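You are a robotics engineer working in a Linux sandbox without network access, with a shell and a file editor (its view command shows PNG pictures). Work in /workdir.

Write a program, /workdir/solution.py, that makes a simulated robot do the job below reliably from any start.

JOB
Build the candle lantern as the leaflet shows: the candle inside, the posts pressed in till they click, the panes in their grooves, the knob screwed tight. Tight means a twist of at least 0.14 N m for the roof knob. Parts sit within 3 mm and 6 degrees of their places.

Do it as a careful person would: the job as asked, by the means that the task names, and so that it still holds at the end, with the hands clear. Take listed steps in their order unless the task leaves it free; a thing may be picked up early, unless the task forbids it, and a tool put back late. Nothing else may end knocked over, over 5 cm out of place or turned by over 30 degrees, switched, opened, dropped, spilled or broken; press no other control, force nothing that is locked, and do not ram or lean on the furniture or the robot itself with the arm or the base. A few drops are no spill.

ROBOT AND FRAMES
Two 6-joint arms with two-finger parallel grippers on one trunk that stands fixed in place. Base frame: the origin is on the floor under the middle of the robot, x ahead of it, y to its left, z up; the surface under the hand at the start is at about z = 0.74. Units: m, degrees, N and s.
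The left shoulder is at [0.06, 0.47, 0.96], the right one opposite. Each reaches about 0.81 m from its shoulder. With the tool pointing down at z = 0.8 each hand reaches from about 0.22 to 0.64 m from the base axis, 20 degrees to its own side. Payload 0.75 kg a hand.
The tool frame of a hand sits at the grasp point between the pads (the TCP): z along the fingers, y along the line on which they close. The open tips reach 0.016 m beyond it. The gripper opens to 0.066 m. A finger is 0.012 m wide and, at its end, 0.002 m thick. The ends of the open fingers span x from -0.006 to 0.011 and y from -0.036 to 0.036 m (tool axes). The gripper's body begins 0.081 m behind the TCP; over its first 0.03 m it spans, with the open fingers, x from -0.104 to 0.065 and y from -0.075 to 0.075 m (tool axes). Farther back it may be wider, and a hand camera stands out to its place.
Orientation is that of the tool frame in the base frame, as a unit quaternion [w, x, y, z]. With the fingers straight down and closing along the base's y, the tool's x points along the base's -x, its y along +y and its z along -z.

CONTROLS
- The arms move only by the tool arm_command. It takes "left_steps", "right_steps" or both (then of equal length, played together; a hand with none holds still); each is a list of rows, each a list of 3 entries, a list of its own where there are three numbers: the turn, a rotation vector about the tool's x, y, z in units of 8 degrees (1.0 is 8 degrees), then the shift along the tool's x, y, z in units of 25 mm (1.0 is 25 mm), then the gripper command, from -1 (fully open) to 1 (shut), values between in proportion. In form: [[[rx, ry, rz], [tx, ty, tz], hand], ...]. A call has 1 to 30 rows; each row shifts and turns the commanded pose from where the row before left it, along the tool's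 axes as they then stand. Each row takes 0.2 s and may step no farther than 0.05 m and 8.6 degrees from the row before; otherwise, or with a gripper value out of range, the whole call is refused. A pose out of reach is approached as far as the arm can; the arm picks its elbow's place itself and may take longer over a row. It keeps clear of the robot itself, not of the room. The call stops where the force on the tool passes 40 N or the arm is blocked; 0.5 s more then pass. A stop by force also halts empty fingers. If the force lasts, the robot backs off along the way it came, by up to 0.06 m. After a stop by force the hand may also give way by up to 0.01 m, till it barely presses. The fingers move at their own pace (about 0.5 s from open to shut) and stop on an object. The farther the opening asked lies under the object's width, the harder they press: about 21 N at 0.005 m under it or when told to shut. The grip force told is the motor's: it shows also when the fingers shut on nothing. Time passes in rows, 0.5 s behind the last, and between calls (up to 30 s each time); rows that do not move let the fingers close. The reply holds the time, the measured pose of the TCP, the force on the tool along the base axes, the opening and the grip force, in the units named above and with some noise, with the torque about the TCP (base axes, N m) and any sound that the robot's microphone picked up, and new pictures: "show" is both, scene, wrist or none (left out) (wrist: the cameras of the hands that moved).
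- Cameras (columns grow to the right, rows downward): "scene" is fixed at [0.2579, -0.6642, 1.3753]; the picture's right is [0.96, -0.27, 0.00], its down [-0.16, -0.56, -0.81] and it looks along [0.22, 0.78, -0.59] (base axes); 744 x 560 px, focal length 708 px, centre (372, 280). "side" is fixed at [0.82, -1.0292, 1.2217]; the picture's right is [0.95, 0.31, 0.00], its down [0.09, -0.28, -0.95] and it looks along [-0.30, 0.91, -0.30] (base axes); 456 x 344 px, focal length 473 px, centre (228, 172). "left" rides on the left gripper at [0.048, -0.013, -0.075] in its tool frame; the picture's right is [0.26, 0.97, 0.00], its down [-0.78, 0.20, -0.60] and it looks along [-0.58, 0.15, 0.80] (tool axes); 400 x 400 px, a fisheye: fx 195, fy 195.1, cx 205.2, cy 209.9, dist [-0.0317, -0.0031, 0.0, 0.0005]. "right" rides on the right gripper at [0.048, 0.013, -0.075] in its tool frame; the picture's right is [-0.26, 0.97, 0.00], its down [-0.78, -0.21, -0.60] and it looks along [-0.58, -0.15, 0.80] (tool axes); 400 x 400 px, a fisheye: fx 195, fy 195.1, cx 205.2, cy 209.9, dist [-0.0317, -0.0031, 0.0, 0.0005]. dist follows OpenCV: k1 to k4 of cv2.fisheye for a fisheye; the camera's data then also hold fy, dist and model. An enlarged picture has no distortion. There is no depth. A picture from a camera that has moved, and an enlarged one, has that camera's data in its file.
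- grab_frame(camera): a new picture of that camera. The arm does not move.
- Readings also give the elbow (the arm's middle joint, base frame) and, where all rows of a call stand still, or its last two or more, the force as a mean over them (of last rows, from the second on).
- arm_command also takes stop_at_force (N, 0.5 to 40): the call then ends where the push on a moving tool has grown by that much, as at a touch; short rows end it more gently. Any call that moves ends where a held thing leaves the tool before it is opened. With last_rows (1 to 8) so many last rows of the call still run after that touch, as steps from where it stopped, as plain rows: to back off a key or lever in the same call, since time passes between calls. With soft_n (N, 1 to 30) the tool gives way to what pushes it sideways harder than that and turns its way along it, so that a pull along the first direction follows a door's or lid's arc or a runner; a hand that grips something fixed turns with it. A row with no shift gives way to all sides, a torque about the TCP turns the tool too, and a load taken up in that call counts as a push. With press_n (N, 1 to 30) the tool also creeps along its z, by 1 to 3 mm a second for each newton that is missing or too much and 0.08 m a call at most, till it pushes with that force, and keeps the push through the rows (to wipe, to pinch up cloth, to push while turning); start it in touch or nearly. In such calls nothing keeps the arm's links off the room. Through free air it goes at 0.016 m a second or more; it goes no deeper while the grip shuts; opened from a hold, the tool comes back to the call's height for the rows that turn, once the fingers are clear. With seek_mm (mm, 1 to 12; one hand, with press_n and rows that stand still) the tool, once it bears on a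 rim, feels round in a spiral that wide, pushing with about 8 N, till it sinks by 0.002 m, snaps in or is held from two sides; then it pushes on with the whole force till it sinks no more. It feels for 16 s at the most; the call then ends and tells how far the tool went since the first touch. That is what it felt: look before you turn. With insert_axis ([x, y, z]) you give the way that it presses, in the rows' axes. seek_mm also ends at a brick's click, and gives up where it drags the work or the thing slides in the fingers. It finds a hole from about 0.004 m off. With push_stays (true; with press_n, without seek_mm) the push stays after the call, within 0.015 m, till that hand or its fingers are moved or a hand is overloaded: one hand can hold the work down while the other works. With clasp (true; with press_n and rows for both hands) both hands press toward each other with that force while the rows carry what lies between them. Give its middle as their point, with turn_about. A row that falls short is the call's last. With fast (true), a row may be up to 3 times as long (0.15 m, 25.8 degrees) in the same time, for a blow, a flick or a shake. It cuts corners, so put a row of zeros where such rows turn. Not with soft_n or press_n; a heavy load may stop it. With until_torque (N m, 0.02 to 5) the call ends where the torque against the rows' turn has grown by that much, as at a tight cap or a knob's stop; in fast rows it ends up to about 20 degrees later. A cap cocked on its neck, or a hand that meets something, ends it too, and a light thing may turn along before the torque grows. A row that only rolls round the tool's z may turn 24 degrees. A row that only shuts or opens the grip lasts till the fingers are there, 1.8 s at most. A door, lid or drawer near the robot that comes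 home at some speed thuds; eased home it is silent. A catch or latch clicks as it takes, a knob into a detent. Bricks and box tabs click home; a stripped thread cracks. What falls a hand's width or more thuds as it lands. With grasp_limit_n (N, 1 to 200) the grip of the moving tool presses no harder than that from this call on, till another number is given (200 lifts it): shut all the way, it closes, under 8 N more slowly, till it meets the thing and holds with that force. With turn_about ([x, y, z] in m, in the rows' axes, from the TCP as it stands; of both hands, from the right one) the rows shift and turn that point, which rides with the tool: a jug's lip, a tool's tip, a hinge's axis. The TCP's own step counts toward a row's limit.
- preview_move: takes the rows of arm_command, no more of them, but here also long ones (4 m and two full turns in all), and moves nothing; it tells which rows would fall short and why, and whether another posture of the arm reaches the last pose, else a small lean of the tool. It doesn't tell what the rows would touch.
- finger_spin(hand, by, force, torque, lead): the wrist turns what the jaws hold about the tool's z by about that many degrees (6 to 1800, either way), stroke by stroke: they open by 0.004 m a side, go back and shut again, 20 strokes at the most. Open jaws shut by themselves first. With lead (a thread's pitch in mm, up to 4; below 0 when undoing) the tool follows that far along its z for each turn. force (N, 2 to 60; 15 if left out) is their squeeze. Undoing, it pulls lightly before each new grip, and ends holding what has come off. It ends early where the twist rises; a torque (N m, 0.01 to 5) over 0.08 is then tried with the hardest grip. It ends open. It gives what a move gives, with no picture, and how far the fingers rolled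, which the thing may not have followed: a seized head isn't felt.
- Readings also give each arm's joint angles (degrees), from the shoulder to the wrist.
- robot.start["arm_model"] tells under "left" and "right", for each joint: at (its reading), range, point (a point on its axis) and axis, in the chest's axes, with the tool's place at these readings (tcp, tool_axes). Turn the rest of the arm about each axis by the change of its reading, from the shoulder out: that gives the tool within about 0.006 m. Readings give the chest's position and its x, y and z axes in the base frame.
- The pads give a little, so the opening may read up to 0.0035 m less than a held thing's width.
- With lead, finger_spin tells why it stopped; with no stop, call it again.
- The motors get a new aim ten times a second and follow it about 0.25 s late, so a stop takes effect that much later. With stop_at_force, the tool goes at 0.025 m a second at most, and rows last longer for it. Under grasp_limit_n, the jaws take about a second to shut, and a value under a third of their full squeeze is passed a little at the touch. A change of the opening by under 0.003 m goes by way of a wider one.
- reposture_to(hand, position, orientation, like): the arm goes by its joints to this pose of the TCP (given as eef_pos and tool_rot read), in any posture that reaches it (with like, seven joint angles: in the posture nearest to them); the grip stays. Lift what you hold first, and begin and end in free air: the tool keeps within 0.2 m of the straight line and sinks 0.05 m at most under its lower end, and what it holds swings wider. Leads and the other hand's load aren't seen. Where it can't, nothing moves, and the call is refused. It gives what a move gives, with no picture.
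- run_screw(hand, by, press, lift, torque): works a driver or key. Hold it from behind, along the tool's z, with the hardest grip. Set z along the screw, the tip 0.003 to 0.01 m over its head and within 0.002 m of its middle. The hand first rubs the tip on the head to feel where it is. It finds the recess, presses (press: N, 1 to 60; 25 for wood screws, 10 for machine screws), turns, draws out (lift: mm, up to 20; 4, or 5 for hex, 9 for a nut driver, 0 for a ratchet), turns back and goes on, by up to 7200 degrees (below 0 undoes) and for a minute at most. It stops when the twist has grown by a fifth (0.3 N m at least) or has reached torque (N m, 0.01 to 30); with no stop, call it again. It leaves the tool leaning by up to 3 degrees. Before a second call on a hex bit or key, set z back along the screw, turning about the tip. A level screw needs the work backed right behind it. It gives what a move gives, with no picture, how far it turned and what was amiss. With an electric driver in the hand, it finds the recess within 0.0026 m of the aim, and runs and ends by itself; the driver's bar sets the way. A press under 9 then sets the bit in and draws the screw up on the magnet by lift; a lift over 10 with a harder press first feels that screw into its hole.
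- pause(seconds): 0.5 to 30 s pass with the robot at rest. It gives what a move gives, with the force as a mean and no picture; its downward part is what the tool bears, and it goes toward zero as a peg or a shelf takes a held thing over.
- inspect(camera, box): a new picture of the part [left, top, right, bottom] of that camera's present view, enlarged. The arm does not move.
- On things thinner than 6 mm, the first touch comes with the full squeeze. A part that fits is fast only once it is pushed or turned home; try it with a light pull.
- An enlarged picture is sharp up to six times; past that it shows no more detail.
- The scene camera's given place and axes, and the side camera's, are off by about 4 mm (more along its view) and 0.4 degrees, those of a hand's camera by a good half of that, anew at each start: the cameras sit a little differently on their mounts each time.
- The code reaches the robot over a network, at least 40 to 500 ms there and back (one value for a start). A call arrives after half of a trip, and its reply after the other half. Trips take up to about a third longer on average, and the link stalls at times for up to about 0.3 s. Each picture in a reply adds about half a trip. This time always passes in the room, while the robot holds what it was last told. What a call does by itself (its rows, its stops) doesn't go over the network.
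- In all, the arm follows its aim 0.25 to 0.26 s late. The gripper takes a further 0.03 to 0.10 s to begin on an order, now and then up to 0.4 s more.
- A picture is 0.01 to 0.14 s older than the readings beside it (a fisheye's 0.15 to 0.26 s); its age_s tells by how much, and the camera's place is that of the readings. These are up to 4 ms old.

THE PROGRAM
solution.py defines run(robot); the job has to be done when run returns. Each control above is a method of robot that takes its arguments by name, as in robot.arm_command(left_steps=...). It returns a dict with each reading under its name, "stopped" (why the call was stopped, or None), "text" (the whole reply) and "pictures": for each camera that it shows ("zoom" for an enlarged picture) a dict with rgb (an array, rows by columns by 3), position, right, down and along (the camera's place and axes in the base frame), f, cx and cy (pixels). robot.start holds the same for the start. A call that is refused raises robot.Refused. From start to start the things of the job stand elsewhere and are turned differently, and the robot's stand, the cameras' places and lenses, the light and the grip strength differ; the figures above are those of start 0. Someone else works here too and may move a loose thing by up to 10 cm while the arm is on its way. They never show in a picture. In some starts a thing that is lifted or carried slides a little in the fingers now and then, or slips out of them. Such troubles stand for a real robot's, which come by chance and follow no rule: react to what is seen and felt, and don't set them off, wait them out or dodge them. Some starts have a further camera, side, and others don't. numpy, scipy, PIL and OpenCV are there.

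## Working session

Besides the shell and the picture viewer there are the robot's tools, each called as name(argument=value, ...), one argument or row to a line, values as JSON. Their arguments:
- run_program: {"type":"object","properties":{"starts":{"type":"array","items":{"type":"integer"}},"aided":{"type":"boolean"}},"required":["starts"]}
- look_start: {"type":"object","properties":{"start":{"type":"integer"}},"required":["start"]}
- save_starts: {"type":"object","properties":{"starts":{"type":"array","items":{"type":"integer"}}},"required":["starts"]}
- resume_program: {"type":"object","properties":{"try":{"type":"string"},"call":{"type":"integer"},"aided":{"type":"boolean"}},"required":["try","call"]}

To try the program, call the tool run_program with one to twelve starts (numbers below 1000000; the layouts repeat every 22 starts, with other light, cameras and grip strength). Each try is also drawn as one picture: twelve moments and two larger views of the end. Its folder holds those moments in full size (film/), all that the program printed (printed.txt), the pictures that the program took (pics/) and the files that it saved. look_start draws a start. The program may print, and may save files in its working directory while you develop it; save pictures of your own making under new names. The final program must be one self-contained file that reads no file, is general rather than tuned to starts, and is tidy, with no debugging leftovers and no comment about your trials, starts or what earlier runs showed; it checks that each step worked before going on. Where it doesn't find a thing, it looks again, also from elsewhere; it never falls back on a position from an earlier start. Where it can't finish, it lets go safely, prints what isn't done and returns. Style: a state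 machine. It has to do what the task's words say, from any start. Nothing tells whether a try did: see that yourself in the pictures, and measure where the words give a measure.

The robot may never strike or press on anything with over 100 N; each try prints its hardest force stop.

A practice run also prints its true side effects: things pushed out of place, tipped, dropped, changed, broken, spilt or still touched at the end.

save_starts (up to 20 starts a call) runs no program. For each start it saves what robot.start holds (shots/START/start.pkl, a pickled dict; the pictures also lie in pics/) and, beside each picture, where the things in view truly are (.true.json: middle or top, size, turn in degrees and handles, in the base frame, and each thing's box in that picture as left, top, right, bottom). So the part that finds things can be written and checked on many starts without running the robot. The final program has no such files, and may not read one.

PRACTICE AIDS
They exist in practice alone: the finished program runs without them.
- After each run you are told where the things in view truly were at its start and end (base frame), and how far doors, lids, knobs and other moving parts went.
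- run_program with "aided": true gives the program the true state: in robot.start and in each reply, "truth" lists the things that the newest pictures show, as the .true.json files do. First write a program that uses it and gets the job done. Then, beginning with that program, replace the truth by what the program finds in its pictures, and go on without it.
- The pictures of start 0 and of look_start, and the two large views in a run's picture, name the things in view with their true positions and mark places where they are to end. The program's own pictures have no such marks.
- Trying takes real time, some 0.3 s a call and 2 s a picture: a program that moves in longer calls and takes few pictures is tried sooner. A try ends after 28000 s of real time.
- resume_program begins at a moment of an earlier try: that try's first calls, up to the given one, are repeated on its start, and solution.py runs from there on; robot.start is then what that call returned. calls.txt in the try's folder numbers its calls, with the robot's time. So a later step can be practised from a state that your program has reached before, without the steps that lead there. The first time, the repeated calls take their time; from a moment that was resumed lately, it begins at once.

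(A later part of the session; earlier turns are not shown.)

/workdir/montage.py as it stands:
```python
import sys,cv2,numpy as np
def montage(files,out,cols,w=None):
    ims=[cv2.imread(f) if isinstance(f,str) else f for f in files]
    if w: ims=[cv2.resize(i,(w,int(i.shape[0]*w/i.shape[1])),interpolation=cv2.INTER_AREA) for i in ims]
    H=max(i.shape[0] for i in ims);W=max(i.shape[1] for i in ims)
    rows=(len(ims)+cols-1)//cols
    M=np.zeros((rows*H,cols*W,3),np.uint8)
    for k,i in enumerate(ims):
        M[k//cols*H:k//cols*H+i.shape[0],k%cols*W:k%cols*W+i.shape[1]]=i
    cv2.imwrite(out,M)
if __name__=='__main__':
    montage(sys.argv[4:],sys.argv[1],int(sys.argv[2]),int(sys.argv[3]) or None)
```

View /workdir/start0/pics/000_scene.png

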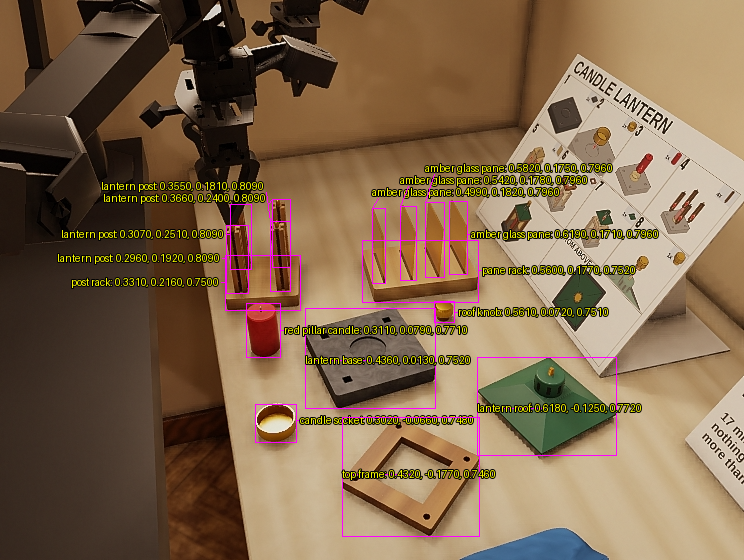

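```bash
cd /workdir && python3 montage.py tmp/a.png 4 480 $(for i in 0 1 2 3 4 5 6 7 8 9 10 11 12 13 14 15 16 17 18 19; do ls shots/$i/pics/*scene.png; done) && ls shots/0/pics runs/002_start0/pics runs/003_start0/pics | head -60 && cat shots/0/pics/*scene.true.json | head -c 2500; cat dev/m2.py dev/e4.py dev/e5.py
```

```text
runs/002_start0/pics:
000_left.json
000_left.png
000_right.json
000_right.png
000_scene.json
000_scene.png
000_side.json
000_side.png
001_zoom.json
001_zoom.png
002_zoom.json
002_zoom.png
003_zoom.json
003_zoom.png
004_zoom.json
004_zoom.png
005_zoom.json
005_zoom.png
006_zoom.json
006_zoom.png
007_zoom.json
007_zoom.png
008_zoom.json
008_zoom.png
009_zoom.json
009_zoom.png
010_zoom.json
010_zoom.png
011_zoom.json
011_zoom.png
012_zoom.json
012_zoom.png
013_zoom.json
013_zoom.png

runs/003_start0/pics:
000_left.json
000_left.png
000_right.json
000_right.png
000_scene.json
000_scene.png
000_side.json
000_side.png
007_left.json
007_left.png
007_scene.json
007_scene.png
010_zoom.json
010_zoom.png
011_zoom.json
011_zoom.png
012_zoom.json
012_zoom.png
055_left.json
055_left.png
055_scene.json
055_scene.png
056_zoom.json
{"time_s": 0.0, "things": [{"name": "lantern base", "centre": [0.436, 0.013, 0.752], "size": [0.132, 0.132, 0.024], "yaw": -84.0, "tilt": 0, "foot_top_z": [0.74, 0.764], "box": [305, 308, 435, 408]}, {"name": "candle socket", "centre": [0.302, -0.066, 0.748], "size": [0.046, 0.046, 0.016], "yaw": 42.0, "tilt": 0, "foot_top_z": [0.74, 0.756], "box": [255, 404, 296, 442]}, {"name": "red pillar candle", "centre": [0.311, 0.079, 0.771], "size": [0.039, 0.039, 0.062], "yaw": 78.0, "tilt": 0, "foot_top_z": [0.74, 0.802], "box": [246, 303, 280, 357]}, {"name": "amber glass pane", "centre": [0.499, 0.182, 0.796], "size": [0.077, 0.003, 0.1], "yaw":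 -95.0, "tilt": 2, "foot_top_z": [0.746, 0.846], "box": [372, 208, 385, 283]}, {"name": "amber glass pane", "centre": [0.542, 0.178, 0.796], "size": [0.077, 0.003, 0.1], "yaw": -95.0, "tilt": 2, "foot_top_z": [0.746, 0.846], "box": [400, 206, 416, 280]}, {"name": "amber glass pane", "centre": [0.582, 0.175, 0.796], "size": [0.077, 0.003, 0.1], "yaw": -95.0, "tilt": 2, "foot_top_z": [0.746, 0.846], "box": [425, 202, 444, 277]}, {"name": "amber glass pane", "centre": [0.619, 0.171, 0.796], "size": [0.077, 0.003, 0.1], "yaw": -95.0, "tilt": 2, "foot_top_z": [0.746, 0.846], "box": [449, 201, 467, 274]}, {"name": "top frame", "centre": [0.432, -0.177, 0.746], "size": [0.11, 0.11, 0.012], "yaw": 41.0, "tilt": 0, "foot_top_z": [0.74, 0.752], "box": [342, 417, 479, 536]}, {"name": "lantern roof", "centre": [0.618, -0.125, 0.772], "size": [0.116, 0.116, 0.064], "yaw": -75.0, "tilt": 0, "foot_top_z": [0.74, 0.804], "box": [477, 357, 616, 455]}, {"name": "lantern post", "centre": [0.307, 0.251, 0.809], "size": [0.018, 0.018, 0.123], "yaw": -101.0, "tilt": 0, "foot_top_z": [0.748, 0.871], "box": [230, 204, 251, 269]}, {"name": "lantern post", "centre": [0.296, 0.192, 0.809], "size": [0.018, 0.018, 0.123], "yaw": -101.0, "tilt": 0, "foot_top_z": [0.748, 0.871], "box": [226, 225, 248, 293]}, {"name": "lantern post", "centre": [0.366, 0.24, 0.809], "size": [0.018, 0.018, 0.123], "yaw": -101.0, "tilt": 0, "foot_top_z": [0.748, 0.871], "box": [272, 199, 290, 267]}, {"name": "lantern post", "centre": [0.355, 0.181, 0.809], "size": [0.018, 0.018, 0.123], "yaw": -101.0, "tilt": 0, "foot_top_z": [0.748, 0.871], "box": [270, 221, 290, 291]}, {"name": "roof knob", "centre": [0.561, 0.072, 0.751], "size": [0.027, 0.027, 0.023], "yaw": -149.0, "tilt": 0, "foot_top_z": [0.74, 0.763], "box": [434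, 301, 454, 322]}, {"name": "post rack", "centre": [exec(open('/workdir/dev/dv.py').read())
from scipy.optimize import least_squares
tr=truth(0);A='runs/002_start0/pics/';B='runs/005_start0/pics/'
def base(p):
    s=Shape(2);s.rectangle(p['h'],p['h'],24,trim=7);s.rectangle(p['h'],p['h'],p['z0'],trim=7,weight=.4);s.circle(p['r'],24);s.circle(p['r'],24-p['dep'])
    for sx,sy in CORNERS: s.rectangle(p['hole'],p['hole'],24,(sx*p['span'],sy*p['span']),trim=2,spacing=1)
    s.block(65,62,0,18);return s
def socket(p):
    s=Shape(1.5);s.circle(p['r'],p['h']);s.circle(p['ri'],p['h']);s.circle(p['r'],p['z0']);s.flank(p['r'],2,14);s.drum(23,0,15.3);return s
def candle(p):
    s=Shape(1.5);s.circle(p['rt'],62);s.circle(p['r'],p['zc']);s.circle(p['r'],p['z0']);s.flank(p['r'],4,57);s.drum(19.6,0,60);return s
def knob(p):
    s=Shape(1);s.circle(p['r'],p['z1']);s.circle(p['rt'],p['h']);s.circle(p['r'],p['z2']);s.circle(p['rn'],0.2);s.flank(p['r'],11,18);s.flank(p['rn'],1,5);s.drum(13.3,10,19);s.drum(10.5,18,22.3);s.drum(8.8,0,10);return s
def frame(p):
    s=Shape(2)
    for z in (12,p['z0']): s.rectangle(p['h'],p['h'],z,trim=6);s.rectangle(p['hi'],p['hi'],z,trim=2)
    for sx,sy in CORNERS: s.circle(p['r'],12,(sx*p['span'],sy*p['span']))
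    for side in (-44.1,44.1): s.block(10.5,52,0,12,(side,0));s.block(52,10.5,0,12,(0,side))
    return s
def roof(p):
    s=Shape(2);s.rectangle(p['h'],p['h'],p['e1'],trim=3);s.rectangle(p['h'],p['h'],p['e0'],trim=3);s.rectangle(p['hr'],p['hr'],p['zr'],trim=3)
    for sx,sy in CORNERS: s.line((p['h']*sx,p['h']*sy,p['e1']),(p['hr']*sx,p['hr']*sy,p['zr']),trim=4)
    s.circle(p['rc'],p['zc']);s.circle(p['r'],p['zr']);s.flank(p['r'],37,50);s.flank(p['rs'],56,62);s.circle(2.2,p['top'])
    s.hull([(h*sx,h*sy,z) for sx,sy in CORNERS for h,z in ((57.5,7.5),(57.5,9.3),(18.5,33))]);s.drum(16.8,33,53);return s
def posts(p):
    s=Shape(2);s.rectangle(p['hr'],p['hr'],20,trim=7);s.rectangle(p['hr'],p['hr'],0,trim=7);s.block(51,48,0,20)
    for ax,ay in CORNERS:
        c=np.array([ax*p['span'],ay*p['span'],20]);h=p['h']
        for sx,sy in CORNERS:
            s.line(c+(h*sx,h*sy,0),c+(h*sx,h*sy,100),trim=3);s.block(3.2,3.2,20,121,(c[0]+5.6*sx,c[1]+5.6*sy))
            for a,b in ((h,p['g']),(p['g'],h)): s.line(c+(a*sx,b*sy,0),c+(a*sx,b*sy,92),trim=3)
            for z,i in ((p['z0'],2.2),(p['top'],3.4)):
                s.line(c+(h*sx,i*sy,z),c+(h*sx,h*sy,z),spacing=1);s.line(c+(i*sx,h*sy,z),c+(h*sx,h*sy,z),spacing=1)
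        s.block(5,5,20,121,c[:2]);s.flank(p['pin'],123.5,128,c[:2])
    return s
def prack(p):
    s=Shape(2);s.rectangle(p['hx'],p['hy'],24,trim=7);s.rectangle(p['hx'],p['hy'],0,trim=7);s.block(51,74,0,24)
    for y in (-3,-1,1,3): s.rectangle(p['sl'],p['sw'],24,(0,y*p['sp']),trim=1)
    return s
O={'base':(base,dict(h=66,z0=0,r=24,dep=4,hole=5.4,span=44.4),[A+'007_zoom',B+'011_zoom']),
'socket':(socket,dict(r=23,h=16,ri=21.4,z0=.3),[B+'005_zoom',B+'010_zoom']),
'candle':(candle,dict(rt=18,r=19.5,zc=60.5,z0=1),[B+'006_zoom',B+'011_zoom']),
'knob':(knob,dict(r=13.3,z1=19,z2=10,rt=10.8,h=22.8,rn=9),[B+'007_zoom',B+'012_zoom']),
'frame':(frame,dict(h=55,hi=33.2,z0=0,r=3.7,span=44.4),[A+'011_zoom',B+'010_zoom']),
'roof':(roof,dict(h=58,e1=10,e0=7.5,hr=19,zr=33.5,rc=16.3,zc=53.6,r=17,rs=3,top=64),[A+'010_zoom',B+'008_zoom',B+'013_zoom']),
'post rack':(posts,dict(hr=52,span=30,h=9,g=2.2,z0=0,top=102,pin=2.75),[B+'003_zoom',B+'004_zoom',B+'009_zoom']),
'pane rack':(prack,dict(hx=52,hy=78,sl=40,sw=2,sp=20),[A+'009_zoom',B+'012_zoom'])}
FL=np.array([.01,.01,1e-5,1e-5,1e-5,.1])
V={f:load(f) for o in O.values() for f in o[2]}
side=lambda v:v.width<500
# camera corrections from per-view fits against truth
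def fitall():
    R={}
    for n,(fn,p,fs) in O.items():
        g=[(fn(p),np.eye(4))]
        for f in fs:
            T=grid(V[f],g,tr[n][0],0.022 if first else 0.003,0.0007,2);r=refine([V[f]],g,T,FL,reaches=(8,5,3,2));R[n,f]=r
    return R
for first in (True,False):
    R=fitall()
    for sd in (False,True):
        it=[(n,f) for n,f in R if side(V[f])==sd and R[n,f].support>.4]
        hz={'base':.02,'socket':.012,'candle':.04,'knob':.015,'frame':.01,'roof':.02,'post rack':.06,'pane rack':.02}
        def res(x): return np.concatenate([(V[f].pixels(apply(inv(nudged(V[f].T,x)),tr[n][0][:3,3]+UP*hz[n]))-V[f].project(R[n,f].T[:3,3]+UP*hz[n]))/V[f].f*1000 for n,f in it]+[x*np.r_[[70]*3,[40]*3]])
        s=least_squares(res,np.zeros(6));print(sd,s.x,np.abs(s.fun).max().round(2),len(it))
        for v in V.values():
            if side(v)==sd: v.T=nudged(v.T,s.x)
R=fitall();ims=[]
for n,(fn,p,fs) in O.items():
    keys=list(p);Ts=[R[n,f].T for f in fs];p0=dict(p)
    for reach in (6,4,3,2,2):
        g=[(fn(p),np.eye(4))];rows=[];rs=[];ws=[]
        for k,f in enumerate(fs):
            v=V[f];o=Outline(v,g,Ts[k]);off,st=o.find_edges(reach);lk=st/(st+8)*np.exp(-.5*(off/(.5*reach))**2);sh=lk/(lk.sum(1,keepdims=True)+.06)
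            eye=apply(inv(Ts[k]),v.T[:3,3]);P0=g[0][0].samples(eye)[0];idx=cKDTree(P0).query(o.points)[1]
            J=np.zeros((len(o),len(keys)+3*len(fs)))
            for j,key in enumerate(keys):
                P1=fn({**p,key:p[key]+1e-4}).samples(eye)[0]
                J[:,j]=((v.project(apply(Ts[k],P1[idx]))-o.pixels)*o.normals).sum(1)/1e-4
            for j,a in enumerate((0,1,5)): J[:,len(keys)+3*k+j]=((o.at(nudged(Ts[k],np.eye(6)[a]*1e-6))-o.pixels)*o.normals).sum(1)/1e-3
            rows.append(J);ws.append(sh.sum(1));rs.append((sh*off).sum(1))
        J=np.vstack(rows);w=np.concatenate(ws);r=np.concatenate(rs)
        H=J.T@(J*w[:,None])+np.eye(J.shape[1])*2;x=np.linalg.solve(H,J.T@r)
        for j,key in enumerate(keys): p[key]+=x[j]
        for k in range(len(fs)):
            d=np.zeros(6);d[[0,1,5]]=x[len(keys)+3*k:][:3]*1e-3;Ts[k]=nudged(Ts[k],d)
    print(n,{k:round(float(v),2) for k,v in p.items()},[show(T)[:28] for T in Ts])
    if n in('post rack','roof'):
        ims.append(draw(V[fs[0]],[([(fn(p),np.eye(4))],Ts[0])],2,crop=True)[:1000,:1100])
montage(ims,'tmp/a.png',2)
def run(robot):
    L=Arm(robot,'left');Rr=Arm(robot,'right');log=[];rng=np.random.default_rng(1)
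    def snap(A):
        r=A.go(show='wrist',say=False);log.append((A.h,{k:v for k,v in r.items() if k not in('text',)},A.p.copy(),A.R.copy()))
    Rr.go([0.25,-0.66,1.03],toolR(-40),say=False)
    for A,sg in ((L,1),(Rr,-1)):
        A.go([0.38,0.2*sg,0.99],toolR(-30*sg,20),say=False)
        n=0
        while n<20:
            p=np.array([rng.uniform(.32,.58),sg*rng.uniform(-.05,.25),rng.uniform(.93,.99) if sg>0 else rng.uniform(.92,.97)])
            az=math.degrees(math.atan2(p[1]-.47*sg,p[0]-.06))+rng.uniform(-50,50);R=toolR(az,rng.choice([0,15,25,35]))
            q=ik(A.h,p,R)
            if q is None or q[2]<.3 or q[4]<.4 or abs(q[3])>1.2: continue
            A.go(p,R,say=False);snap(A);n+=1
        for g in (0,.5,1,-1):
            A.go(g=g,tail=3,say=False);snap(A)
        A.go([0.3,0.5*sg,1.05],toolR(0),say=False)
    pickle.dump(log,open('log.pkl','wb'))
def run(robot):
    L=Arm(robot,'left');log=[];rng=np.random.default_rng(1)
    def play(A,qs,tag):
        rows=[]
        for q in qs:
            p,R=fk(A.h,q);rows.append([list(np.degrees(rv(A.R.T@R))/8),list(A.R.T@(p-A.p)/0.025),-1]);A.p,A.R=p,R
        A.last=robot.arm_command(**{A.h+'_steps':rows});pm,Rm=A.read();qm=ik(A.h,pm,Rm)
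        log.append((tag,qs[-1].copy(),qm,pm,A.last[A.h+'_contact_force'],A.last[A.h+'_torque'],A.last['t']));return qm
    p0=np.array([0.38,0.12,0.99]);R0=toolR(-35,25)
    L.go(p0,R0,say=False)
    D=np.radians([.25,.6,-.45,.3,-.4,.25])
    for mode in ('plain','slow','dith1','dith2','dith3','dith4'):
        for i in range(14):
            q=ik('left',p0+rng.uniform(-.012,.012,3),R0@ex(rng.normal(0,.02,3)));qa=ik('left',L.p,L.R)
            if mode=='plain': qs=[(qa+q)/2,q]
            if mode=='slow': qs=[qa+(q-qa)*k/10 for k in range(1,11)]
            if mode=='dith1': qs=[q]+[q+D*a*(-1)**k for k,a in enumerate(np.linspace(2,0.3,10))]+[q]
            if mode=='dith2': qs=[q]+[q+D*a*(-1)**(k//2) for k,a in enumerate(np.linspace(2,0.3,16))]+[q]
            if mode=='dith3': qs=[q]+[q+D*a*(-1)**k for k,a in enumerate(np.linspace(2.,0.8,16))]+[q]
            if mode=='dith4': qs=[q]+[q+D*a*(-1)**k for k,a in enumerate(np.linspace(1.4,1.,16))]+[q]
            play(L,qs,mode)
            if mode in('plain','dith3'): play(L,[q]*10,mode+'+wait')
    pickle.dump(log,open('log.pkl','wb'))
```

View /workdir/tmp/a.png

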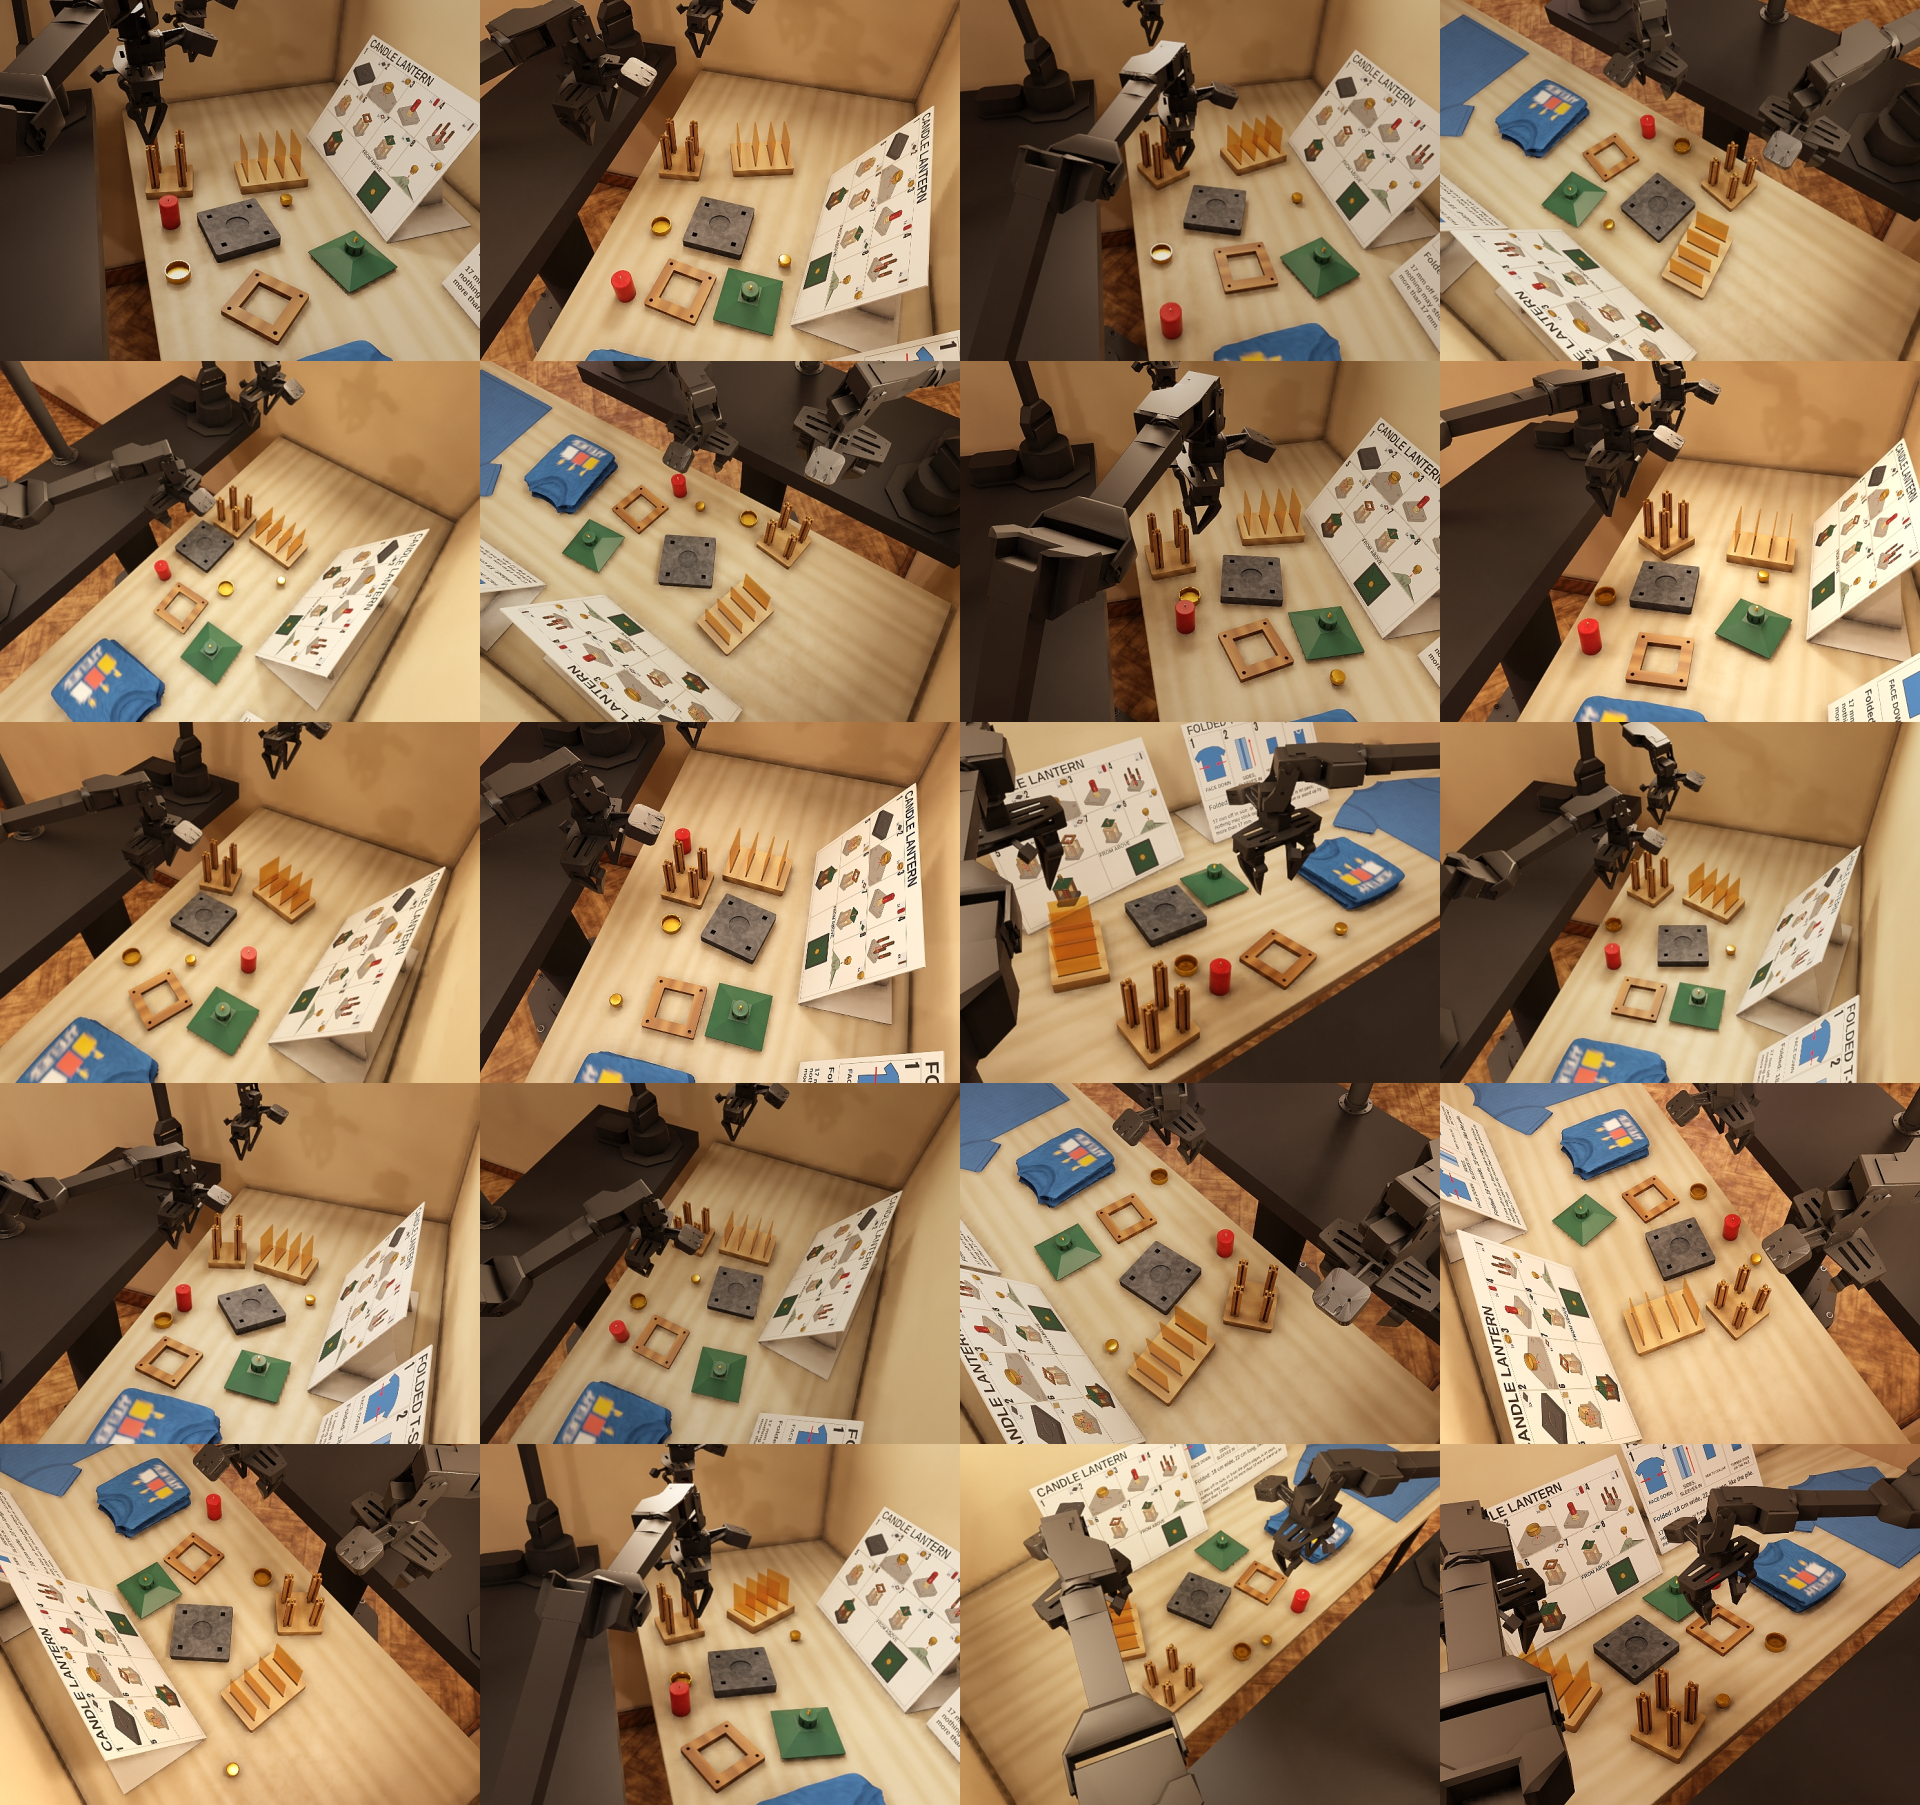

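```bash
cd /workdir && ls runs/006_start0/pics | grep png | tr '\n' ' '; python3 montage.py tmp/a.png 4 400 $(ls runs/006_start0/pics/*left.png | sed -n '2,7p;22,25p') $(ls runs/006_start0/pics/*right.png | sed -n '2,7p'); python3 montage.py tmp/b.png 3 620 runs/002_start0/pics/00[1-6]_zoom.png; cat dev/m3.py dev/m4.py dev/m5.py; cat runs/006_start0/calls.txt | head -5
```

```text
000_left.png 000_right.png 000_scene.png 000_side.png 005_left.png 008_left.png 010_left.png 013_left.png 015_left.png 018_left.png 020_left.png 023_left.png 025_left.png 028_left.png 031_left.png 033_left.png 036_left.png 038_left.png 041_left.png 043_left.png 045_left.png 048_left.png 051_left.png 053_left.png 056_left.png 058_left.png 061_left.png 063_left.png 069_right.png 071_right.png 073_right.png 076_right.png 078_right.png 081_right.png 083_right.png 086_right.png 088_right.png 091_right.png 094_right.png 096_right.png 098_right.png 101_right.png 103_right.png 106_right.png 108_right.png 110_right.png 113_right.png 115_right.png 117_right.png 120_right.png 122_right.png 124_right.png exec(open('/workdir/dev/dv.py').read())
log=pickle.load(open('runs/006_start0/log.pkl','rb'))
def quat(q): return Rotation.from_quat([q[1],q[2],q[3],q[0]]).as_matrix()
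for h in ('left','right'):
    M=[inv(pose(r[h+'_eef_pos'],quat(r[h+'_tool_rot'])))@View(r['pictures'][h]).T for hh,r,_,_ in log if hh==h]
    print(h,np.mean([m[:3,3] for m in M],0),np.std([m[:3,3] for m in M],0),Rotation.from_matrix([m[:3,:3] for m in M]).mean().as_matrix().T)
    if h=='left': ML=pose(np.mean([m[:3,3] for m in M],0),Rotation.from_matrix([m[:3,:3] for m in M]).mean().as_matrix())
v=View(log[20][1]['pictures']['left']);v.T=ML
print([r['left_gripper_width'] for _,r,_,_ in log[19:24]])
def tri(obs,sg):
    A=[];b=[]
    for w,px in obs:
        d=unit(v.rays(np.array(px,float)));c=ML[:3,3]-np.array([0,sg*w/2*MM,0]);P=np.eye(3)-np.outer(d,d);A.append(P);b.append(P@c)
    return np.linalg.lstsq(np.vstack(A),np.concatenate(b),rcond=None)[0]*1000
print(tri([(66,(146,156)),(33,(177,161)),(16.5,(191,165)),(0,(210,170))],-1),tri([(66,(268,185)),(33,(239,177)),(16.5,(225,174))],1))
print(tri([(66,(341,243)),(33,(305,238))],1),tri([(66,(387,255)),(33,(358,255))],1),tri([(66,(280,338)),(33,(243,331))],1))
ims=[cv2.resize(log[k][1]['pictures']['left']['rgb'][130:380,:,::-1],None,fx=2.4,fy=2.4,interpolation=cv2.INTER_CUBIC) for k in (19,20,21,22)]
ims=[(255*(i/255.)**.6).astype(np.uint8) for i in ims]
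montage(ims,'tmp/a.png',2)
exec(open('/workdir/dev/dv.py').read())
def quat(q): return Rotation.from_quat([q[1],q[2],q[3],q[0]]).as_matrix()
def blockers(T,w): return [(FINGERS[s],T@pose((0,s*w/2,0))) for s in (-1,1)]+[(PALM,T)]
out={};ims=[]
for st in (0,11):
    log=pickle.load(open(f'runs/006_start{st}/log.pkl','rb'));tr=truth(st)
    if st==0:
        tr['base']=[upright(.4357,.0127,.74,-84.2*DEG)]
    g=[(SHAPES[n],T) for n in tr for T in tr[n] if n!='pane']
    for k,(h,r,p,R) in enumerate(log):
        v=View(r['pictures'][h]);Tt=pose(r[h+'_eef_pos'],quat(r[h+'_tool_rot']));v.blockers=blockers(Tt,r[h+'_gripper_width'])
        g2=[(s,inv(v.T)@T) for s,T in g]
        o=Outline(v,g2,v.T);a=np.arange(-7,7.1,.6)*DEG
        P=np.array([nudged(v.T,np.array([0,0,0,x,y,z*DEG])) for x in a for y in a for z in (-4,-2,0,2,4)]);sc=o.scores(P,2)
        f=refine([v],g2,P[sc.argmax()],np.array([.01]*3+[.05]*3),reaches=(6,6,4,3,2,2))
        Tc=v.T@inv(f.T)@v.T
        d=gap(v.T,Tc);Ttrue=Tc@inv(v.T)@Tt
        sd=np.sqrt(np.diag(np.linalg.inv(f.information)))
        print(st,h[0],k,'sup %.2f'%f.support,f.count,'dp',((Ttrue[:3,3]-Tt[:3,3])*1000).round(1),'dr tool',(gap(Tt,Ttrue)[3:]/DEG).round(1),'sd %.2f'%(sd[:3].max()*1000),np.round(r[h+'_joint angles']).astype(int)[[0,1,3,4,5,6]])
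        out[st,k]=(h,Tt,Ttrue,f.support,sd,r[h+'_joint angles'])
        if st==0 and k in (3,21,26,30): ims.append(draw(v,[(g2,f.T)],2))
pickle.dump(out,open('tmp/cal.pkl','wb'));montage(ims,'tmp/a.png',2)
exec(open('/workdir/dev/dv.py').read())
from scipy.optimize import least_squares
X={};exec(open('dev/exlib.py').read(),X);fk,ik=X['fk'],X['ik']
out=pickle.load(open('tmp/cal.pkl','rb'))
def lever(q):
    a=q[1];b=q[1]+q[2];_,R=fk('left',np.r_[0,q[1:]])
    return np.array([.306*math.cos(a)+.2*math.cos(b)+.05*R[0,2],.3*math.cos(b)+.08*R[0,2],R[0,2]])
for name,use in (('offsets',[1,0,0,0]),('+tool',[1,1,0,0]),('+sag',[1,1,1,0]),('+root',[1,1,1,1])):
  for st in (0,11):
    for h in ('left','right'):
        D=[v for (s,k),v in out.items() if s==st and v[0]==h][:20];Q=[ik(h,d[1][:3,3],d[1][:3,:3]) for d in D]
        def res(x):
            r=[]
            for d,q in zip(D,Q):
                dq=x[:6]*DEG;l=lever(q);dq=dq+use[2]*DEG*np.array([0,x[12]*l[0],x[13]*l[1],0,x[14]*l[2],0])
                T=nudged(pose(*fk(h,q+dq)),use[1]*np.r_[x[6:9]*MM,x[9:12]*DEG]);T=shifted(T,use[3]*x[15:18]*MM)
                g=gap(T,d[2]);r.append(np.r_[g[:3]*1000,g[3:]/DEG*3])
            return np.r_[np.ravel(r),x*np.r_[[.1]*6,[.3]*3,[2]*3,[.1]*3,[.1]*3]]
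        s=least_squares(res,np.zeros(18));r=s.fun[:-18].reshape(-1,6)
        print(name,st,h,'rms mm',r[:,:3].std(0).round(2),'deg',(r[:,3:].std(0)/3).round(2),'x',s.x.round(1)[s.x.round(3)!=0])
1 4.8 s arm_command
2 7.2 s arm_command
3 9.2 s arm_command
4 10.1 s arm_command
5 12.2 s arm_command
```

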